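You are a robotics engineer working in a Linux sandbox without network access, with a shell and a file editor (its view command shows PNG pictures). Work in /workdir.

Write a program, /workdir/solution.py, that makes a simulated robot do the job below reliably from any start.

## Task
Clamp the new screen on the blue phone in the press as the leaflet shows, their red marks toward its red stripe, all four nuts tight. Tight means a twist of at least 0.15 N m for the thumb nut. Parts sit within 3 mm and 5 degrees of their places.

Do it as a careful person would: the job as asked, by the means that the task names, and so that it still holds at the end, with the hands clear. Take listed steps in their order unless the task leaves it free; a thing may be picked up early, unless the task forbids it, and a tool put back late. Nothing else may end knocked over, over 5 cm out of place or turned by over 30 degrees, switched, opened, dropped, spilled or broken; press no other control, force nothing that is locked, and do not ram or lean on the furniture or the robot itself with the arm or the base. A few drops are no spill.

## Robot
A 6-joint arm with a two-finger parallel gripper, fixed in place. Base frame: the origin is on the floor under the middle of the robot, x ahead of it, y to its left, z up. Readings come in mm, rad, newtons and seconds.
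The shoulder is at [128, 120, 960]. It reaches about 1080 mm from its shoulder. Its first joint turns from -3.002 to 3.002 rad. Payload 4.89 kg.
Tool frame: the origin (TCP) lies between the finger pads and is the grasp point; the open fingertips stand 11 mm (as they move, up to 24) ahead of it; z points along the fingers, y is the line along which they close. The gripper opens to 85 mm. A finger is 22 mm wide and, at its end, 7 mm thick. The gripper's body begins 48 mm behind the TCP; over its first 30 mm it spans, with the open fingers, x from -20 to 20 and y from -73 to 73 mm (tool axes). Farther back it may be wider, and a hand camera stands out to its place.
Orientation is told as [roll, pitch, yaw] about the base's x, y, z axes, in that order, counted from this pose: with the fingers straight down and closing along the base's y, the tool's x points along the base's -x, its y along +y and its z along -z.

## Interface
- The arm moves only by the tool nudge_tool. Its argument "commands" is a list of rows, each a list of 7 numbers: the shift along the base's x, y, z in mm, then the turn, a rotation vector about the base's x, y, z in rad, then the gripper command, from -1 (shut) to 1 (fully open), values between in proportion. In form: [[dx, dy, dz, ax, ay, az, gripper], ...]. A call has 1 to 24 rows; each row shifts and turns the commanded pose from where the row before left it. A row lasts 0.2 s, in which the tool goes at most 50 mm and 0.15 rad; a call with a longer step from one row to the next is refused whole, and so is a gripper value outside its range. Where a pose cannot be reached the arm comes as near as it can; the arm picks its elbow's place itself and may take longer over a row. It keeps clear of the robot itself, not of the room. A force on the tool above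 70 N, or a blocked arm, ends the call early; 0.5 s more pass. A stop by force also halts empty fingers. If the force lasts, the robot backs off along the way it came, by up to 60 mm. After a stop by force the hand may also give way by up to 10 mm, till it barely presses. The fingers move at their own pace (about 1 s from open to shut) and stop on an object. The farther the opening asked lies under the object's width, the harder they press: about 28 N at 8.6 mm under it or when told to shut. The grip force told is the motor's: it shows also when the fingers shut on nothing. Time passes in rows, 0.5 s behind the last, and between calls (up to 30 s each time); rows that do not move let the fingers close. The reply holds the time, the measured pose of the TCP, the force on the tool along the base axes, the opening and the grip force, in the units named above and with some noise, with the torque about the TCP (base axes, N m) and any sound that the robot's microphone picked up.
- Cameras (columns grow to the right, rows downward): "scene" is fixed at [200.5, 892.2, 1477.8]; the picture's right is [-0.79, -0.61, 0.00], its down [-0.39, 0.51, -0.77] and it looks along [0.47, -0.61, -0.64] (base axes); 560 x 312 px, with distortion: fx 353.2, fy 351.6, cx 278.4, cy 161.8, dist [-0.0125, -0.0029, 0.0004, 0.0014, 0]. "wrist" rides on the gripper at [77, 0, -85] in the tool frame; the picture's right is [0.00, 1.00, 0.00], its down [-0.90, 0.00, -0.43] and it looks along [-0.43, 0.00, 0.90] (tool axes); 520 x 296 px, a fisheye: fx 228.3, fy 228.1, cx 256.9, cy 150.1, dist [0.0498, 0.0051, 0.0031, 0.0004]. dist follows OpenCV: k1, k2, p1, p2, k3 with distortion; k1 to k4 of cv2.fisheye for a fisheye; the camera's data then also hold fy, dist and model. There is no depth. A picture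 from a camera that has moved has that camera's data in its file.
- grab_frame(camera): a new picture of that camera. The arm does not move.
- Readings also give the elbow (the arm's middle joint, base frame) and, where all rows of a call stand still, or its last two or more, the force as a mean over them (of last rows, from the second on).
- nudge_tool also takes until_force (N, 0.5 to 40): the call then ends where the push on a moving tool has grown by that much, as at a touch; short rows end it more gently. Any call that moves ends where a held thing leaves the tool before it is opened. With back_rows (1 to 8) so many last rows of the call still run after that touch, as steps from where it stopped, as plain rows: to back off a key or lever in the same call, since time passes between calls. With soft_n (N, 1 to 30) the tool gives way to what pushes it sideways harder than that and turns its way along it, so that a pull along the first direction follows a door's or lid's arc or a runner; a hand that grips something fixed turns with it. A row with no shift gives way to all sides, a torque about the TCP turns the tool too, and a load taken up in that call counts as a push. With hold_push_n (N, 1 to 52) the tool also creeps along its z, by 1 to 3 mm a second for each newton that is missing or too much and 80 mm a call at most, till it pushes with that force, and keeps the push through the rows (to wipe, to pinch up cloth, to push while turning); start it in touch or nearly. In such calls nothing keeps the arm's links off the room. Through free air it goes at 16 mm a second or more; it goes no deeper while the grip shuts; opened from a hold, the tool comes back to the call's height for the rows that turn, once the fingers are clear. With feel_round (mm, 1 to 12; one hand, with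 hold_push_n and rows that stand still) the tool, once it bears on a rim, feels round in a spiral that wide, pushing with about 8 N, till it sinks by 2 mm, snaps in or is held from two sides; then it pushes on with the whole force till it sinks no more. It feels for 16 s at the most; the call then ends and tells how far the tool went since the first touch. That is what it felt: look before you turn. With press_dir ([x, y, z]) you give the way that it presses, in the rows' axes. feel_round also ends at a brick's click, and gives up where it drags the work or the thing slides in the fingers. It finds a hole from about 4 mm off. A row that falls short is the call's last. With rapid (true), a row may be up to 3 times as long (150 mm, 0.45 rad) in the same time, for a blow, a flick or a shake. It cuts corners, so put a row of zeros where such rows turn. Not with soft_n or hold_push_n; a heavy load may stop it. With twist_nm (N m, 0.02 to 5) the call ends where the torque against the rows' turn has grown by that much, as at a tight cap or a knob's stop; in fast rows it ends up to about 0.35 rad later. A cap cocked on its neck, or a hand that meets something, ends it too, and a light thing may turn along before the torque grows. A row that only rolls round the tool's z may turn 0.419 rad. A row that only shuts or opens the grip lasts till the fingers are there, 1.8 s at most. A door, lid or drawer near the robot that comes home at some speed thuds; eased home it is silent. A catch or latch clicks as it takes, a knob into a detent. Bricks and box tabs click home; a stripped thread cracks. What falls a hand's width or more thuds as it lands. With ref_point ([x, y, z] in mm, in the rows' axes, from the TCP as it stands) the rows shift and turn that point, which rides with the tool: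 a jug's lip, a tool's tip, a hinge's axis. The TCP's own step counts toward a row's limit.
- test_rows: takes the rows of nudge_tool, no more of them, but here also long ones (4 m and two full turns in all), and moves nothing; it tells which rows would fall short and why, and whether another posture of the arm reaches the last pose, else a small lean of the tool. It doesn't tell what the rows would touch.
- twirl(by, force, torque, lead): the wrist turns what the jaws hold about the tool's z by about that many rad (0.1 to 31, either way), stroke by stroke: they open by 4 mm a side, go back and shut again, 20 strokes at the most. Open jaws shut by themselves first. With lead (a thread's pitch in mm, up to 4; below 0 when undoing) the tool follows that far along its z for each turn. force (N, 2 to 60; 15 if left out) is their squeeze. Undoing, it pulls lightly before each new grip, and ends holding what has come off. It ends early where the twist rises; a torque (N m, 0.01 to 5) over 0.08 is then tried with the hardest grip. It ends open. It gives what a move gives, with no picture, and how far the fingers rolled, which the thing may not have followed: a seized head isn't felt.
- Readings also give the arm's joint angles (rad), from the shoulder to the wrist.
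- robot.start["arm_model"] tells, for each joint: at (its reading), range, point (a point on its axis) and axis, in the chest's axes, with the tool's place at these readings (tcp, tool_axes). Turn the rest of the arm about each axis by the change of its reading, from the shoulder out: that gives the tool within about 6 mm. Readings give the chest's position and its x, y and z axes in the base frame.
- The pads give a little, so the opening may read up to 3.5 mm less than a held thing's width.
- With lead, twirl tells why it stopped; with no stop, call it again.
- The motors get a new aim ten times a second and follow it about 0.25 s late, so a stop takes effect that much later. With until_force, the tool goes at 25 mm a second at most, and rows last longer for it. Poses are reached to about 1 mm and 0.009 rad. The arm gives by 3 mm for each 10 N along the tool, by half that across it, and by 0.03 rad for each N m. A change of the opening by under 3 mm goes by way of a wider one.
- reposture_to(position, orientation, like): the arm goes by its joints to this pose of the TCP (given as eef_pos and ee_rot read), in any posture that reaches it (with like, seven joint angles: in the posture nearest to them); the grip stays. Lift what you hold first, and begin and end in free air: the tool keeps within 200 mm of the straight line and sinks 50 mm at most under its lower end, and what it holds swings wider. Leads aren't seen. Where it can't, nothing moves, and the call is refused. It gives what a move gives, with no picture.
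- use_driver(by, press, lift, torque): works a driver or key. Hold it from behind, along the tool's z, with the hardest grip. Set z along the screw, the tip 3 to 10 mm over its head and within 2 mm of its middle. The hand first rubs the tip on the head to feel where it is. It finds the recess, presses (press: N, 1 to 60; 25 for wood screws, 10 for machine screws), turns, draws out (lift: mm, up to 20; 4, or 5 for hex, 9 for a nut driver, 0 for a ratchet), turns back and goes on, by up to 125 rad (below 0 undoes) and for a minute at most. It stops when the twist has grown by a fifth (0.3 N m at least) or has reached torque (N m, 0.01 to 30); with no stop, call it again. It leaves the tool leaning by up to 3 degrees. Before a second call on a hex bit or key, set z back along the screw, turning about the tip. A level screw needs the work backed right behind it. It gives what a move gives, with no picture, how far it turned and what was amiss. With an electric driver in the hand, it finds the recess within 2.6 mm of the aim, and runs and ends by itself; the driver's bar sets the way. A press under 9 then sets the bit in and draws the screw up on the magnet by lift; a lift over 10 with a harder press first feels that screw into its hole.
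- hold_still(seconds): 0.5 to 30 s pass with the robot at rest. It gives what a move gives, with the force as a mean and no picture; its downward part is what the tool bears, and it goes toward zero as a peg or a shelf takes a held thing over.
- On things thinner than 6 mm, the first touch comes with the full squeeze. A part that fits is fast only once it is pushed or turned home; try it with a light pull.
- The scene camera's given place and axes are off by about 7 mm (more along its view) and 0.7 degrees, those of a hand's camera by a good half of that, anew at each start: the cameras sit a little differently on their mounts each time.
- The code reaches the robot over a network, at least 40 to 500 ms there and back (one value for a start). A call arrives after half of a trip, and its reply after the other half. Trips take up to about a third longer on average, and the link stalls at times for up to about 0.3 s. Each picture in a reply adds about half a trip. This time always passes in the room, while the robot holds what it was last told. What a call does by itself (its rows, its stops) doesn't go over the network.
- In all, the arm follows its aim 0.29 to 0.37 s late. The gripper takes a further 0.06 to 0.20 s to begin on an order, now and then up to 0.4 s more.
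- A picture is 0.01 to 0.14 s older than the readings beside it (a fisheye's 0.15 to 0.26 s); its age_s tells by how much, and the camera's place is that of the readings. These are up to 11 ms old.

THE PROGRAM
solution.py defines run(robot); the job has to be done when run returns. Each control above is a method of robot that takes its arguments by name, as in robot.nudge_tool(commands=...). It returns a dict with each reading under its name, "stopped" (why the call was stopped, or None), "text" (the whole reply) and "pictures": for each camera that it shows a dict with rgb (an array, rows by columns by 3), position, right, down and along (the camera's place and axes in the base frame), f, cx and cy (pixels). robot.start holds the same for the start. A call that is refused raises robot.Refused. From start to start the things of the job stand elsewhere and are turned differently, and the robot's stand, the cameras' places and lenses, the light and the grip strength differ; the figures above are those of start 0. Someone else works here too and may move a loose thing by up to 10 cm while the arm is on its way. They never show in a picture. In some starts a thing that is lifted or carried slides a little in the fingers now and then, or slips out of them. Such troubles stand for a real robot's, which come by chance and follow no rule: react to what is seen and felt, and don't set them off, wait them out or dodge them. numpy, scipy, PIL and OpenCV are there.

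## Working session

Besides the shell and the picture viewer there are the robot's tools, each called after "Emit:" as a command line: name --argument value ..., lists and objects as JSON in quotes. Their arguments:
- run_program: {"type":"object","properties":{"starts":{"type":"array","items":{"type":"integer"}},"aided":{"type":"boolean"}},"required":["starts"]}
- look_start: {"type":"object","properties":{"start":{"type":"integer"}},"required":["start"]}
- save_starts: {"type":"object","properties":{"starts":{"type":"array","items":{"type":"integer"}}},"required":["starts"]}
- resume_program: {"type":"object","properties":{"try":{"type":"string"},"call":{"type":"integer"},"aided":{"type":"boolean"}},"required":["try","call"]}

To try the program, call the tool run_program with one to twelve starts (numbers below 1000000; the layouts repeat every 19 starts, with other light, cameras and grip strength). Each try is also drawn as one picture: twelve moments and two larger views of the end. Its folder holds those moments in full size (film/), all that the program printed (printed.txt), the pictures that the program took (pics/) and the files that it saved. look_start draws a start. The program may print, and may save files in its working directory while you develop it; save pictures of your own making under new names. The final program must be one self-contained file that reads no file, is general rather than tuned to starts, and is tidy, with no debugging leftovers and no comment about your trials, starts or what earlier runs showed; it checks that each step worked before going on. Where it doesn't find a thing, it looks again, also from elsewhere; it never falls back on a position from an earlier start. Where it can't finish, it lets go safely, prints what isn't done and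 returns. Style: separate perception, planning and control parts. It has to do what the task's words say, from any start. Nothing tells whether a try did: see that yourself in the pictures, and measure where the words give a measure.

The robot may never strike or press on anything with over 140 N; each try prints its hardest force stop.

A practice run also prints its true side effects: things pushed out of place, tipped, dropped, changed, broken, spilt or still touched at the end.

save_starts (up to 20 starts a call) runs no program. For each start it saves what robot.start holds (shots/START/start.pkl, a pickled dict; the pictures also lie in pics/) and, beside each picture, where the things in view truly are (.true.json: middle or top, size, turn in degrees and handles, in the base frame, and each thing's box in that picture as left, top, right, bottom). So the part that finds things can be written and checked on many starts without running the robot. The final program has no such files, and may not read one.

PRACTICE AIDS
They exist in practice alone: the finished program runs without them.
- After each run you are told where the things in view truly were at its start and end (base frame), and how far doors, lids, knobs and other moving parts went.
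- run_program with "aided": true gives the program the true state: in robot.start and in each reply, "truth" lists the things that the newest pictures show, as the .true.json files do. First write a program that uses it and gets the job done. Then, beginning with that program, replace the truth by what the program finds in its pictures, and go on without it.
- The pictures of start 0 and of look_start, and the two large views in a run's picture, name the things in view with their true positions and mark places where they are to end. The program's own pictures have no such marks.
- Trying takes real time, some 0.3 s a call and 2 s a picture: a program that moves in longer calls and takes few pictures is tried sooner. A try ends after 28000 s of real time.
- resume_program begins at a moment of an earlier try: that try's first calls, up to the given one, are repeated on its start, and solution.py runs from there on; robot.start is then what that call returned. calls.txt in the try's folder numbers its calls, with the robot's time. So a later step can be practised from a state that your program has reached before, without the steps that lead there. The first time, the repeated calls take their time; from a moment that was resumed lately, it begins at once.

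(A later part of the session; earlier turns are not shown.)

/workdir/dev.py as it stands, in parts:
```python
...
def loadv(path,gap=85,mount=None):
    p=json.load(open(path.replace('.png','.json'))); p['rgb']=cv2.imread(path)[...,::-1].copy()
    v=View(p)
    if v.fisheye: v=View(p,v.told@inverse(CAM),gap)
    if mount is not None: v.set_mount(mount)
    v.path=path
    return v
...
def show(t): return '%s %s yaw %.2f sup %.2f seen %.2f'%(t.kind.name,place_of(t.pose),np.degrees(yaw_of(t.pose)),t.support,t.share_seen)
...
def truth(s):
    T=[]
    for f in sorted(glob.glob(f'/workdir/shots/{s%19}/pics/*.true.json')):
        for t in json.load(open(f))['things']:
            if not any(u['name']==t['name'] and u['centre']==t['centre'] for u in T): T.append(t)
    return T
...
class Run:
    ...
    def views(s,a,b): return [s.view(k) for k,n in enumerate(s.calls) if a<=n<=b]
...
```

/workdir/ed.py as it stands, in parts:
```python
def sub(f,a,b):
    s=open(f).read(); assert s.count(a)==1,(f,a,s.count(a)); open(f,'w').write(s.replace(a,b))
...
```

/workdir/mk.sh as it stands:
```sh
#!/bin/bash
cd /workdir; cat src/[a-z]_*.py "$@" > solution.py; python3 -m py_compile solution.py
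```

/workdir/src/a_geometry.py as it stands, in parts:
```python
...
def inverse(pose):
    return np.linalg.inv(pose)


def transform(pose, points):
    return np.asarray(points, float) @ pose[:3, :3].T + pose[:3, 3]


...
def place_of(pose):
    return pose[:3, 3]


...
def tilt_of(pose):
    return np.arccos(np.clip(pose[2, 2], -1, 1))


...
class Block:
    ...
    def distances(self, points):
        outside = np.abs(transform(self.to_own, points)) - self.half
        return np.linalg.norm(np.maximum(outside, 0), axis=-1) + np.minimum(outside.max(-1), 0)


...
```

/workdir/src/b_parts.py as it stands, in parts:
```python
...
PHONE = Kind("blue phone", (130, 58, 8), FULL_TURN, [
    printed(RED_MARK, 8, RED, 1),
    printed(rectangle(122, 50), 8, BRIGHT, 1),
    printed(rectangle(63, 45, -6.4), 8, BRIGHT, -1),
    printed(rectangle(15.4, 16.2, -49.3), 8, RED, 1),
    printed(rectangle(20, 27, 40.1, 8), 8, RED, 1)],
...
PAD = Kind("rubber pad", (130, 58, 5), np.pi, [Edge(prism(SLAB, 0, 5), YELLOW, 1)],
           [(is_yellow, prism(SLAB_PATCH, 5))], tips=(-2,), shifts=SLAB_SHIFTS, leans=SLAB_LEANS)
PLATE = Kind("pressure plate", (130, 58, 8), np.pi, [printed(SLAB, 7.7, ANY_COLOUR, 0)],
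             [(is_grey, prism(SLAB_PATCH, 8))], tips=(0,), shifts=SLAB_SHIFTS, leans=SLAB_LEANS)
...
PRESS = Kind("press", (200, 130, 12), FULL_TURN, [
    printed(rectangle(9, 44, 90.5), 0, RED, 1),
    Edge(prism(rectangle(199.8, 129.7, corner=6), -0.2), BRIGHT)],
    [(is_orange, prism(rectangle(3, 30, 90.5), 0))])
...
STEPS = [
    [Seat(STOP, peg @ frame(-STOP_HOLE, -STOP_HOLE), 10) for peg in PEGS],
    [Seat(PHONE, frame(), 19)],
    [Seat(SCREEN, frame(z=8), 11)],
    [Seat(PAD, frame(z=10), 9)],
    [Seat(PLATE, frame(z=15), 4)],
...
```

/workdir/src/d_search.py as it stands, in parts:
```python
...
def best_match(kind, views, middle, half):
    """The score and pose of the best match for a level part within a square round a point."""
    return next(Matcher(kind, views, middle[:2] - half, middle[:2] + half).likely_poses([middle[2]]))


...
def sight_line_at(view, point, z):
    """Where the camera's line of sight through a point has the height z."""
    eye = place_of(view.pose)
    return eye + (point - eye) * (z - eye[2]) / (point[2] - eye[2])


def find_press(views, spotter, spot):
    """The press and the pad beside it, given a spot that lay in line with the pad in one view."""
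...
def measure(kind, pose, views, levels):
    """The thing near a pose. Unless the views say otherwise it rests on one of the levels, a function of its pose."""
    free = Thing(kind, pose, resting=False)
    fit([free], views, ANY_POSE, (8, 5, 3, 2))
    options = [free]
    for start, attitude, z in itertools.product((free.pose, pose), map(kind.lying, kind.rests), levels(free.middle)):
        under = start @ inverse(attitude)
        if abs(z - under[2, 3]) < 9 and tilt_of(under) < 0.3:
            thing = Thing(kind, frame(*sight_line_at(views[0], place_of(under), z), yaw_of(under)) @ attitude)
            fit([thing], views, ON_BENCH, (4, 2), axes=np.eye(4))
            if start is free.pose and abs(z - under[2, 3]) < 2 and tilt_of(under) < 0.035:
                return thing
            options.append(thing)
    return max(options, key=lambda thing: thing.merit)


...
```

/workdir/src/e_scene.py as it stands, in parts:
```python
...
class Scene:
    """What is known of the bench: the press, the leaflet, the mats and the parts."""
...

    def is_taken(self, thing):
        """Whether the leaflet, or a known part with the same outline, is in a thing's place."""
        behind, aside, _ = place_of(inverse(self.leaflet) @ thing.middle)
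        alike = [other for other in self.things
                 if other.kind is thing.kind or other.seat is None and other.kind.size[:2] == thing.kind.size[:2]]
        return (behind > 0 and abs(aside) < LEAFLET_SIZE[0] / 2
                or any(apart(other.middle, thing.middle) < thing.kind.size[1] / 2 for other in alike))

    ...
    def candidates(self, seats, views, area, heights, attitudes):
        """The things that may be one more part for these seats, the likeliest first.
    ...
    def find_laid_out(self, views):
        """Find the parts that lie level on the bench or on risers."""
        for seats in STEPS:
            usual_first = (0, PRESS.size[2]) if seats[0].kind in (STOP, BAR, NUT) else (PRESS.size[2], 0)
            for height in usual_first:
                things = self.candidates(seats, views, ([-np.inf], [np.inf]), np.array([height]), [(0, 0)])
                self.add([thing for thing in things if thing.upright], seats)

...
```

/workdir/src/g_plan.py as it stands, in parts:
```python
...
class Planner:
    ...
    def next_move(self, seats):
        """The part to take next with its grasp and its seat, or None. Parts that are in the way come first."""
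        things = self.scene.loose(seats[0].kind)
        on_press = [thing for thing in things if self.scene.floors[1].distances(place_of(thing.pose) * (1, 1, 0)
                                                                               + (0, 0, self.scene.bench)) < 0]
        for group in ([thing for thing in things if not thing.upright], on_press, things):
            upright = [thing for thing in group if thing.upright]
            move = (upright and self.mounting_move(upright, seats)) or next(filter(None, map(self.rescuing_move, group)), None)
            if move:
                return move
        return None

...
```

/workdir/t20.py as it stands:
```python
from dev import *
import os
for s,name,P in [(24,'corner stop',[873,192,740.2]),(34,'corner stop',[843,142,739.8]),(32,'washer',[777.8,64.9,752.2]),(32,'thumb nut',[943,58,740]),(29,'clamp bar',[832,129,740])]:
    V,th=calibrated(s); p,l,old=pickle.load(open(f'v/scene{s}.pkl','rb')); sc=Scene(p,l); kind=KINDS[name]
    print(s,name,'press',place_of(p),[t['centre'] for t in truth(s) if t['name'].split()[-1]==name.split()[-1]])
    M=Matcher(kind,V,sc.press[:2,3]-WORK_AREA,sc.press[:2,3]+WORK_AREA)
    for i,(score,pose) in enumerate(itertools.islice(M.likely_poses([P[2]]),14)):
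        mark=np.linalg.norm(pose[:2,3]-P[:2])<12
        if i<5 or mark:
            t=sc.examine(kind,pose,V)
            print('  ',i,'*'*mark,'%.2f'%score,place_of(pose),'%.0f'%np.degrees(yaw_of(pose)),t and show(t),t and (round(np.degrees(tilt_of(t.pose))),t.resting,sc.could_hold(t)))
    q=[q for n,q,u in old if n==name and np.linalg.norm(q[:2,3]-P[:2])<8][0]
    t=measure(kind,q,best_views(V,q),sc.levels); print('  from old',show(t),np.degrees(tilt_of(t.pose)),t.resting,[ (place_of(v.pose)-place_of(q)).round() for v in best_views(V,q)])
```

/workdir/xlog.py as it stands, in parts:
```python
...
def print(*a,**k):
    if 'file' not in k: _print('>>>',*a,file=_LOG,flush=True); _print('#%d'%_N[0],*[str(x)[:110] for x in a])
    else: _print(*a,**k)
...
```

```bash
cd /workdir && export OMP_NUM_THREADS=1 OPENBLAS_NUM_THREADS=1; sed -i "s/'\*'\*mark/'*'*int(mark)/" t20.py; python3 t20.py
```

```text
24 corner stop press [667.82 455.92 752.22] [[873.0, 192.0, 749.0], [516.0, 194.0, 749.0], [544.0, 478.0, 749.0], [534.0, 312.0, 749.0]]
   0  0.73 [533.47 312.82 740.2 ] -13 corner stop [533.55 312.94 740.22] yaw -14.96 sup 0.92 seen 1.00 (0, True, True)
   1  0.72 [515.97 194.07 740.2 ] 174 corner stop [516.25 194.06 740.22] yaw 173.76 sup 0.81 seen 1.00 (0, True, True)
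   2  0.68 [544.72 479.07 740.2 ] -162 corner stop [544.51 479.09 740.22] yaw -162.58 sup 0.88 seen 1.00 (0, True, True)
   3 * 0.43 [872.22 191.57 740.2 ] 0 corner stop [874.89 190.68 740.94] yaw 0.28 sup 0.97 seen 1.00 (8, False, True)
   4  0.34 [540.97 575.32 740.2 ] -178 None None
  from old corner stop [874.56 191.4  740.22] yaw 1.46 sup 0.90 seen 1.00 0.0 True [array([-366.,  -17.,  287.]), array([-367.,  133.,  288.]), array([-268.,  243.,  197.]), array([-238.,  276.,  196.]), array([-439.,  353.,  448.])]
34 corner stop press [668.46 404.54 751.83] [[520.0, 247.0, 749.0], [614.0, 308.0, 749.0], [843.0, 142.0, 749.0], [519.0, 362.0, 749.0]]
   0  0.82 [615.36 307.69 739.8 ] 17 corner stop [614.77 307.7  739.83] yaw 17.34 sup 0.91 seen 1.00 (0, True, True)
   1  0.80 [519.11 361.44 739.8 ] 165 corner stop [519.47 361.96 739.83] yaw 162.73 sup 0.86 seen 1.00 (0, True, True)
   2  0.77 [520.36 246.44 739.8 ] -120 corner stop [520.37 246.82 739.83] yaw -118.39 sup 0.84 seen 1.00 (0, True, True)
   3  0.35 [497.86 547.69 739.8 ] 8 None None
   4  0.34 [500.36 570.19 739.8 ] -96 None None
  from old corner stop [844.51 141.74 739.83] yaw 160.64 sup 1.00 seen 0.33 0.0 True [array([-385.,   11.,  300.]), array([-257.,  309.,  207.]), array([-385.,  461.,  300.])]
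32 washer press [767.15 305.66 752.26] [[776.0, 203.0, 754.0], [777.0, 157.0, 754.0], [778.0, 111.0, 754.0], [778.0, 65.0, 754.0]]
   0  0.95 [775.1  203.61 752.2 ] 0 washer [775.62 203.19 752.26] yaw -0.01 sup 0.98 seen 1.00 (0, True, True)
   1  0.94 [776.35 157.36 752.2 ] 0 washer [776.37 156.96 752.26] yaw 0.01 sup 0.95 seen 1.00 (0, True, True)
   2  0.94 [776.35 111.11 752.2 ] 0 washer [777.06 110.85 752.26] yaw -0.05 sup 0.91 seen 1.00 (0, True, True)
   3 * 0.93 [777.6   64.86 752.2 ] 0 washer [777.69  65.38 753.25] yaw -0.15 sup 0.96 seen 1.00 (6, False, True)
   4  0.62 [648.85 322.36 752.2 ] 0 None None
  from old washer [777.68  65.38 753.27] yaw -0.14 sup 0.97 seen 1.00 6.162629674781193 False [array([-75., 109., 182.]), array([ 30., 178., 201.]), array([-74., 193., 201.]), array([-203.,  -13.,  273.]), array([-21., 248., 201.])]
32 thumb nut press [767.15 305.66 752.26] [[612.0, 197.0, 748.0], [944.0, 57.0, 748.0]]
   0  0.92 [649.05 322.56 740.  ] 0 thumb nut [649.48 322.65 740.26] yaw 0.00 sup 0.88 seen 1.00 (0, True, True)
   1  0.90 [610.3  197.56 740.  ] 0 thumb nut [610.78 197.23 740.26] yaw -0.00 sup 0.85 seen 1.00 (0, True, True)
   2  0.72 [775.3  157.56 740.  ] 0 None None
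   3  0.71 [776.55 112.56 740.  ] 0 None None
   4  0.71 [775.3  203.81 740.  ] 0 None None
   6 * 0.69 [942.8   57.56 740.  ] 0 thumb nut [945.7   58.14 740.21] yaw -0.19 sup 0.74 seen 1.00 (8, False, True)
  from old thumb nut [945.02  57.97 739.99] yaw -0.45 sup 0.76 seen 1.00 4.563030122433739 False [array([-368.,   -6.,  283.]), array([-369.,  143.,  282.]), array([-416.,  353.,  438.]), array([-239.,  285.,  192.])]
29 clamp bar press [717.51 305.41 751.73] [[779.0, 83.0, 744.0], [833.0, 128.0, 744.0]]
   0  0.87 [780.35  81.72 740.  ] 99 clamp bar [778.82  83.22 739.73] yaw 99.37 sup 0.98 seen 1.00 (0, True, True)
   1 * 0.81 [834.49 128.12 740.  ] 95 clamp bar [832.44 128.81 739.73] yaw 96.77 sup 0.93 seen 0.95 (0, True, True)
   2  0.55 [775.2   97.19 740.  ] 103 clamp bar [778.81  83.21 739.73] yaw 99.36 sup 0.98 seen 1.00 (0, True, True)
   3  0.49 [762.31 414.25 740.  ] 180 None None
   4  0.48 [852.53 445.19 740.  ] 92 None None
  from old clamp bar [832.34 128.87 739.73] yaw 96.81 sup 0.92 seen 0.95 1.4787793334710982e-06 True [array([-323.,  -70.,  298.]), array([-324.,   79.,  299.])]
```

```bash
cd /workdir && export OMP_NUM_THREADS=1 OPENBLAS_NUM_THREADS=1; cat ed.py; python3 - <<'EOF'
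from ed import *
sub(D,"""            if start is free.pose and abs(z - under[2, 3]) < 2 and tilt_of(under) < 0.035:
                return thing
""","""            if start is free.pose and np.abs(transform(start, kind.body) - transform(thing.pose, kind.body))[:, 2].max() < 2.5:
                return thing
""")
EOF
ls runs | tail -30; head -c 1500 runs/014_start41/log.txt; grep -n "MOUNT\|STOCK" runs/014_start41/log.txt | cut -c1-200; ls runs/014_start41; cat st.py | head -40
```

```text
def sub(f,a,b):
    s=open(f).read(); assert s.count(a)==1,(f,a,s.count(a)); open(f,'w').write(s.replace(a,b))
def between(f,a,b,new):
    s=open(f).read(); i=s.index(a); j=s.index(b,i) if b else len(s); open(f,'w').write(s[:i]+new+s[j:])
A,B,C,D,E,G,M,P=['src/'+n+'.py' for n in ('a_geometry','b_parts','c_view','d_search','e_scene','g_plan','m_arm','p_job')]
010_start35
010_start36
010_start37
011_start38
012_start38
013_start38
013_start39
013_start40
014_start41
014_start42
014_start43
014_start44
014_start45
014_start46
014_start47
014_start48
014_start49
014_start50
014_start51
014_start52
015_start53
015_start54
015_start55
015_start56
015_start57
015_start58
015_start59
015_start60
016_start1
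016_start20
   #1 nudge1  t 1.0 [378.9, 431.6, 1016.1] [0. 0. 0.] F [0.19, -0.15, -0.05] [-0.02, 0.02, 0.01] gap 85.2 0.1  
   #2 pic scene
   #4 pic wrist
   #5 nudge7  t 5.2 [606.2, 334.3, 1015.6] [0.   0.11 0.  ] F [0.7, -0.9, -0.3] [0.01, 0.01, 0.0] gap 85.2 0.0  
   #7 pic wrist
   #8 nudge4  t 8.5 [608.4, 483.2, 1017.0] [-0.11  0.    0.  ] F [0.2, -0.1, 0.3] [-0.01, 0.01, 0.01] gap 85.2 0.0  
   #10 pic wrist
   #11 nudge4  t 12.5 [607.7, 631.6, 1016.6] [0. 0. 0.] F [0.5, -0.6, -0.2] [0.02, 0.04, 0.01] gap 85.2 0.1  
   #13 pic wrist
   #14 nudge3  t 19.8 [618.6, 587.3, 939.5] [0. 0. 0.] F [-0.3, -0.8, 0.0] [-0.01, 0.03, 0.0] gap 85.2 0.1  
   #16 pic wrist
   #17 nudge4  t 23.0 [729.0, 526.7, 940.8] [0.   0.11 0.  ] F [0.3, -0.4, -0.1] [0.04, 0.05, 0.0] gap 85.2 0.1  
   #19 pic wrist
   #20 nudge5  t 26.4 [728.4, 357.2, 939.5] [0.23 0.   0.  ] F [0.3, -0.2, 0.2] [-0.02, -0.02, 0.01] gap 85.2 0.0  
   #22 pic wrist
   #23 nudge4  t 29.6 [609.6, 395.6, 939.7] [ 0.   -0.06  0.  ] F [-1.1, 0.4, 0.5] [0.0, -0.05, 0.03] gap 85.2 0.1  
   #25 pic wrist
   #26 nudge5  t 33.0 [607.3, 217.2, 942.9] [0.17 0.   0.  ] F [-0.2, -0.2, 0.1] [-0.01, -0.02, 0.05] gap 85.2 0.0  
   #28 pic wrist
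   #29 nudge4  t 36.2 [738.3, 207.2, 941.6] [0.   0.17 0.  ] F [0.2, 1.2, -0.3] [0.03, 0.02, -0.01] gap 85.2 0.1  
   #31 pic wrist
   #32 nudge4  t 39.4 [777.3, 57.8, 942.4] [0.17 0.   0.  ] F [0.1, -0.7, 0.3] [0.01, 0.0, -0.01] gap 85.2 0.1  
   #34 pic wrist
   #35 nudge5  t 42.8 [618.5, 48.0, 938.9] [ 042:MOUNT [-3.14124, -0.87551, -1.54868, -0.00158, 0.00326, -0.00183] ['press [717.37 355.68 751.98] rpy [0.   0.   0.01] sup 0.94 seen 1.00', 'rubber pad [769.04 499.16 753.35] rpy [  0.    0.  178.2]
43:STOCK press [717.37 355.68 751.98] [0.   0.   0.01] leaflet [859.37 355.72 739.98] [0.   0.   0.01]
287:STOCK press [717.37 355.68 751.98] [0.   0.   0.01] leaflet [859.37 355.72 739.98] [0.   0.   0.01]
calls.txt
film
film.png
log.txt
pics
printed.txt
solution.py
import re,glob,sys,collections,numpy as np
np.set_printoptions(suppress=True,linewidth=200,precision=1)
T=collections.defaultdict(lambda:collections.defaultdict(list)); arr=lambda s:np.array(s.split(),float)
for f in sorted(glob.glob(f'runs/{sys.argv[1]}_*/log.txt')):
    feel=0; n=0
    for l in open(f):
        if 'feel_round' in l: feel+=1
        if m:=re.match(r'INHAND ([a-z ]+) \[.*sup ([\d.]+).* d \[(.*?)\] \[(.*?)\]',l): d,e=arr(m[3]),arr(m[4]); T[m[1]]['inhand x z pitch sup'].append([d[0],d[2],e[1],10*float(m[2])])
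        if m:=re.match(r'INSERT True ([a-z ]+) miss \[(.*?)\] \[(.*?)\]',l): T[m[1]]['miss x y z feels'].append([*arr(m[2]),feel]); feel=0
        if m:=re.match(r'VERIFY ([a-z ]+) \[.*sup ([\d.]+).* moved \[(.*?)\]',l): T[m[1]]['verify x y sup'].append([*arr(m[3])[:2],10*float(m[2])])
        if m:=re.match(r'TRACK ([a-z ]+) \[.*sup ([\d.]+).* moved \[(.*?)\]',l): T[m[1]]['track x y sup'].append([*arr(m[3])[:2],10*float(m[2])])
for k,t in T.items():
    print(k)
    for n,a in t.items(): a=np.array(a); print('   %-22s n%d'%(n,len(a)),'med',np.median(a,0),'sd',a.std(0),'min',a.min(0),'max',a.max(0))
```

```bash
cd /workdir && export OMP_NUM_THREADS=1 OPENBLAS_NUM_THREADS=1; cat > t21.py <<'EOF'
from dev import *
import time,os
for run in sys.argv[1:]:
    R=Run(run); t0=time.time()
    i=next(k for k,l in enumerate(R.lines) if l.startswith('STOCK')); n=int(re.findall(r'#(\d+)','\n'.join(R.lines[:i]))[-1])
    V=R.views(6,n); old=[]
    for l in R.lines[i+1:]:
        m=re.match(r'   ([a-z ]+) \[(.*?)\] rpy \[(.*?)\] sup ([\d.]+)',l)
        if not m: break
        old.append((m[1],np.array(m[2].split(),float),float(m[4])))
    spot=[q for nme,q,u in old if nme=='rubber pad'][0]
    W=[loadv(v.path) for v in V[:3]]
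    sp=loadv(R.files[0]); 
    lm=find_press(W,sp,sight_line_at(sp,spot,750)); t1=time.time()
    score,phone=best_match(PHONE,W,place_of(lm[0].pose),320) if lm else (0,0)
    sc=Scene(R.press,R.leaflet); sc.find_laid_out(V); new=[(t.kind.name,place_of(t.pose),t.support) for t in sc.things]
    print(run,len(V),'press',lm and (place_of(lm[0].pose)-place_of(R.press)).round(1),'phone %.2f'%score,len(old),len(new),'%.0f+%.0fs'%(t1-t0,time.time()-t1),'nonresting',[t.kind.name for t in sc.things if not t.resting],'minsup %.2f'%min(u for _,_,u in new),flush=True)
    for nme,q,u in old:
        d=min([np.linalg.norm(q-r) for m,r,_ in new if m==nme] or [999])
        if d>1: print('    old only',nme,q,'%.2f'%u,'d %.1f'%d)
EOF
(timeout 570 python3 t21.py 014_start4{1,2,3,4,5,6,7,8,9} 014_start50 > o1.txt 2>&1 &) ; timeout 570 python3 t21.py 014_start5{1,2} 015_start5{3,4,5,6,7,8,9} > o2.txt 2>&1; sleep 5; cat o1.txt o2.txt
```

```text
014_start41 19 press [ 0.7  1.7 -1.5] phone 0.74 18 18 9+89s nonresting [] minsup 0.84
    old only rubber pad [769.13 499.11 753.43] 1.00 d 1.7
    old only pressure plate [772.95 591.42 751.98] 0.89 d 1.1
014_start42 19 press [-3.8 -2.4  2.7] phone 0.79 18 18 3+49s nonresting [] minsup 0.85
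014_start43 19 press [-3.8 -0.4  1.7] phone 0.77 18 18 3+56s nonresting [] minsup 0.85
    old only pressure plate [733.05 654.88 751.67] 0.95 d 1.0
014_start44 19 press [-4.1 -1.2  0.5] phone 0.73 18 18 5+66s nonresting [] minsup 0.81
    old only pressure plate [842.32 636.35 752.22] 0.86 d 2.4
014_start45 19 press [ 2.9 -6.6 -0.5] phone 0.72 18 18 6+94s nonresting ['rubber pad'] minsup 0.84
    old only pressure plate [719.68 525.48 752.48] 0.94 d 1.1
014_start46 19 press [ 1.8 -6.3 -0.3] phone 0.74 18 18 8+69s nonresting [] minsup 0.77
    old only pressure plate [891.   535.83 751.89] 0.91 d 2.0
014_start47 19 press [  3.    2.1 -10.8] phone 0.70 18 18 3+46s nonresting [] minsup 0.84
014_start48 19 press [-2.8  2.5  3.9] phone 0.75 18 18 3+49s nonresting [] minsup 0.77
014_start51 19 press [ 1.4  5.8 -5.8] phone 0.71 18 18 10+88s nonresting [] minsup 0.83
014_start52 19 press [-2.7 -0.8 -2.1] phone 0.72 18 18 3+46s nonresting [] minsup 0.78
    old only pressure plate [876.61 527.03 751.95] 0.85 d 1.4
015_start53 19 press [-0.5  5.  -5.7] phone 0.70 18 18 2+52s nonresting [] minsup 0.84
015_start54 19 press [-3.8 -3.6  6.5] phone 0.78 18 18 5+65s nonresting [] minsup 0.80
015_start55 19 press [4.6 1.8 0.8] phone 0.72 18 18 5+85s nonresting [] minsup 0.78
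    old only thumb nut [662.74  84.56 740.88] 0.91 d 1.6
015_start56 19 press [ 2.3 -0.2  2.2] phone 0.70 18 18 7+81s nonresting [] minsup 0.84
015_start57 19 press [-1.1 -2.5  2.1] phone 0.77 18 18 3+46s nonresting [] minsup 0.83
015_start58 19 press [-1.3 -1.6 -0.5] phone 0.76 18 18 3+39s nonresting [] minsup 0.84
```

```bash
cd /workdir && export OMP_NUM_THREADS=1 OPENBLAS_NUM_THREADS=1; cat > t22.py <<'EOF'
from dev import *
for run in sys.argv[1:]:
    R=Run(run); s=int(run.split('start')[1])
    i=next(k for k,l in enumerate(R.lines) if l.startswith('STOCK')); n=int(re.findall(r'#(\d+)','\n'.join(R.lines[:i]))[-1])
    V=R.views(6,n); sc=Scene(R.press,R.leaflet)
    for kind,nm in ((PLATE,'pressure plate'),(PAD,'yellow rubber pad')):
        T=[t for t in truth(s) if t['name']==nm][0]
        c=sc.candidates(STEPS[4 if kind is PLATE else 3],V,(np.array(T['centre'][:2])-20,np.array(T['centre'][:2])+20),np.array([12]),[(0,0)])
        old=[l for l in R.lines[i:i+20] if kind.name in l][0]
        print(run,T['centre'],'new',show(c[0]),c[0].resting,'%.1f'%np.degrees(tilt_of(c[0].pose)),'| old',old[:90])
EOF
python3 t22.py 014_start44 014_start45 014_start46 014_start52 014_start41; grep -n "def measure" -A22 src_014/d_search.py; grep -n "^PLATE" -A2 src_014/b_parts.py src_014/a_geometry.py
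```

```text
014_start44 [839.0, 636.0, 756.0] new pressure plate [839.95 636.01 752.22] yaw -0.02 sup 0.99 seen 1.00 True 0.0 | old    pressure plate [842.32 636.35 752.22] rpy [ 0.   0.  -0.1] sup 0.86 seen 1.00 
014_start44 [839.0, 544.0, 754.0] new rubber pad [840.22 544.65 752.22] yaw 0.05 sup 0.93 seen 1.00 True 0.0 | old    rubber pad [840.23 544.65 752.22] rpy [0.   0.   0.05] sup 0.94 seen 1.00 
014_start45 [719.0, 526.0, 756.0] new pressure plate [718.55 525.33 752.48] yaw 5.62 sup 1.00 seen 1.00 True 0.0 | old    pressure plate [719.68 525.48 752.48] rpy [0.   0.   5.61] sup 0.94 seen 1.00 
014_start45 [728.0, 434.0, 754.0] new rubber pad [727.7  434.04 754.  ] yaw 5.70 sup 1.00 seen 1.00 False 1.7 | old    rubber pad [727.7  434.04 754.  ] rpy [-1.71  0.12  5.7 ] sup 1.00 seen 1.00 
014_start46 [889.0, 536.0, 756.0] new pressure plate [889.   535.39 751.89] yaw -0.08 sup 0.97 seen 1.00 True 0.0 | old    pressure plate [891.   535.83 751.89] rpy [ 0.    0.   -0.18] sup 0.91 seen 1.00 
014_start46 [889.0, 444.0, 754.0] new rubber pad [889.58 444.51 751.89] yaw 0.01 sup 0.93 seen 1.00 True 0.0 | old    rubber pad [889.58 444.51 751.89] rpy [0.   0.   0.01] sup 0.92 seen 1.00 
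014_start52 [876.0, 528.0, 756.0] new pressure plate [875.31 526.52 751.95] yaw 174.12 sup 0.98 seen 1.00 True 0.0 | old    pressure plate [876.61 527.03 751.95] rpy [  0.     0.   174.03] sup 0.85 seen 1.00 
014_start52 [866.0, 436.0, 754.0] new rubber pad [866.38 436.23 751.95] yaw 174.16 sup 0.93 seen 1.00 True 0.0 | old    rubber pad [866.38 436.23 751.95] rpy [  0.     0.   174.16] sup 0.93 seen 1.00 
014_start41 [773.0, 590.0, 756.0] new pressure plate [771.97 590.9  751.98] yaw 178.20 sup 1.00 seen 1.00 True 0.0 | old    pressure plate [772.95 591.42 751.98] rpy [  0.     0.   178.11] sup 0.89 seen 1.00 
014_start41 [770.0, 498.0, 754.0] new rubber pad [769.13 499.11 753.43] yaw 178.32 sup 1.00 seen 1.00 False 1.5 | old    rubber pad [769.13 499.11 753.43] rpy [  1.49  -0.28 178.32] sup 1.00 seen 1.00 
172:def measure(kind, pose, views, levels):
173-    """The thing near a pose. It lies flat on one of the levels unless the views say otherwise."""
174-    free = Thing(kind, pose)
175-    fit([free], views, ANY_POSE, (5, 3, 2))
176-    flat = [Thing(kind, frame(*sight_line_at(views[0], place_of(free.pose), z), yaw_of(free.pose)))
177-            for z in levels if abs(z - free.pose[2, 3]) < 9]
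178-    if flat:
179-        fit(flat, views, ON_BENCH, (4, 2))
180-    return max(flat + [free], key=lambda thing: thing.support - 0.08 * (thing is free))
181-
182-
183-def track(thing, view):
184-    """The thing as a close view shows it, or None if it isn't there."""
185-    seen = replace(thing)
186-    fit([seen], [view], ON_BENCH, (6, 3, 2))
187-    return seen if seen.support > FAIR_SUPPORT and seen.share_seen > 0.3 else None
188-
189-
190-def find_in_hand(kind, view, in_hand):
191-    """A held part's pose in the hand frame. The pads centre it, but it may have slid or swung between them."""
192-    if kind is WASHER:
193-        kind = replace(kind, edges=[replace(edge, sign=0) for edge in kind.edges])
194-    tries = []
src_014/b_parts.py:39:PLATE = Kind("pressure plate", (130, 58, 8), np.pi, [Edge(prism(SLAB, 0, 8), ANY_COLOUR)],
src_014/b_parts.py-40-             prism(SLAB_PATCH, 8), is_grey, tips=(0,), shifts=SLAB_SHIFTS)
src_014/b_parts.py-41-BAR = Kind("clamp bar", (116, 20, 9), np.pi, [
```

```bash
cd /workdir && python3 - <<'EOF'
from ed import *
sub(G,"""        on_press = [thing for thing in things if self.scene.floors[1].distances(place_of(thing.pose) * (1, 1, 0)
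                                                                               + (0, 0, self.scene.bench)) < 0]
        for group in ([thing for thing in things if not thing.upright], on_press, things):
""","""        odd = [thing for thing in things if not thing.upright]
        for group in (odd, list(filter(self.scene.is_on_press, things)), things):
""")
sub(E,"""    def is_taken(self, thing):""","""    def is_on_press(self, thing):
        return (np.abs(place_of(inverse(self.press) @ thing.middle)[:2]) < np.array(PRESS.size[:2]) / 2).all()

    def is_taken(self, thing):""")
EOF
./mk.sh xlog.py && echo ok
```

```text
ok
```

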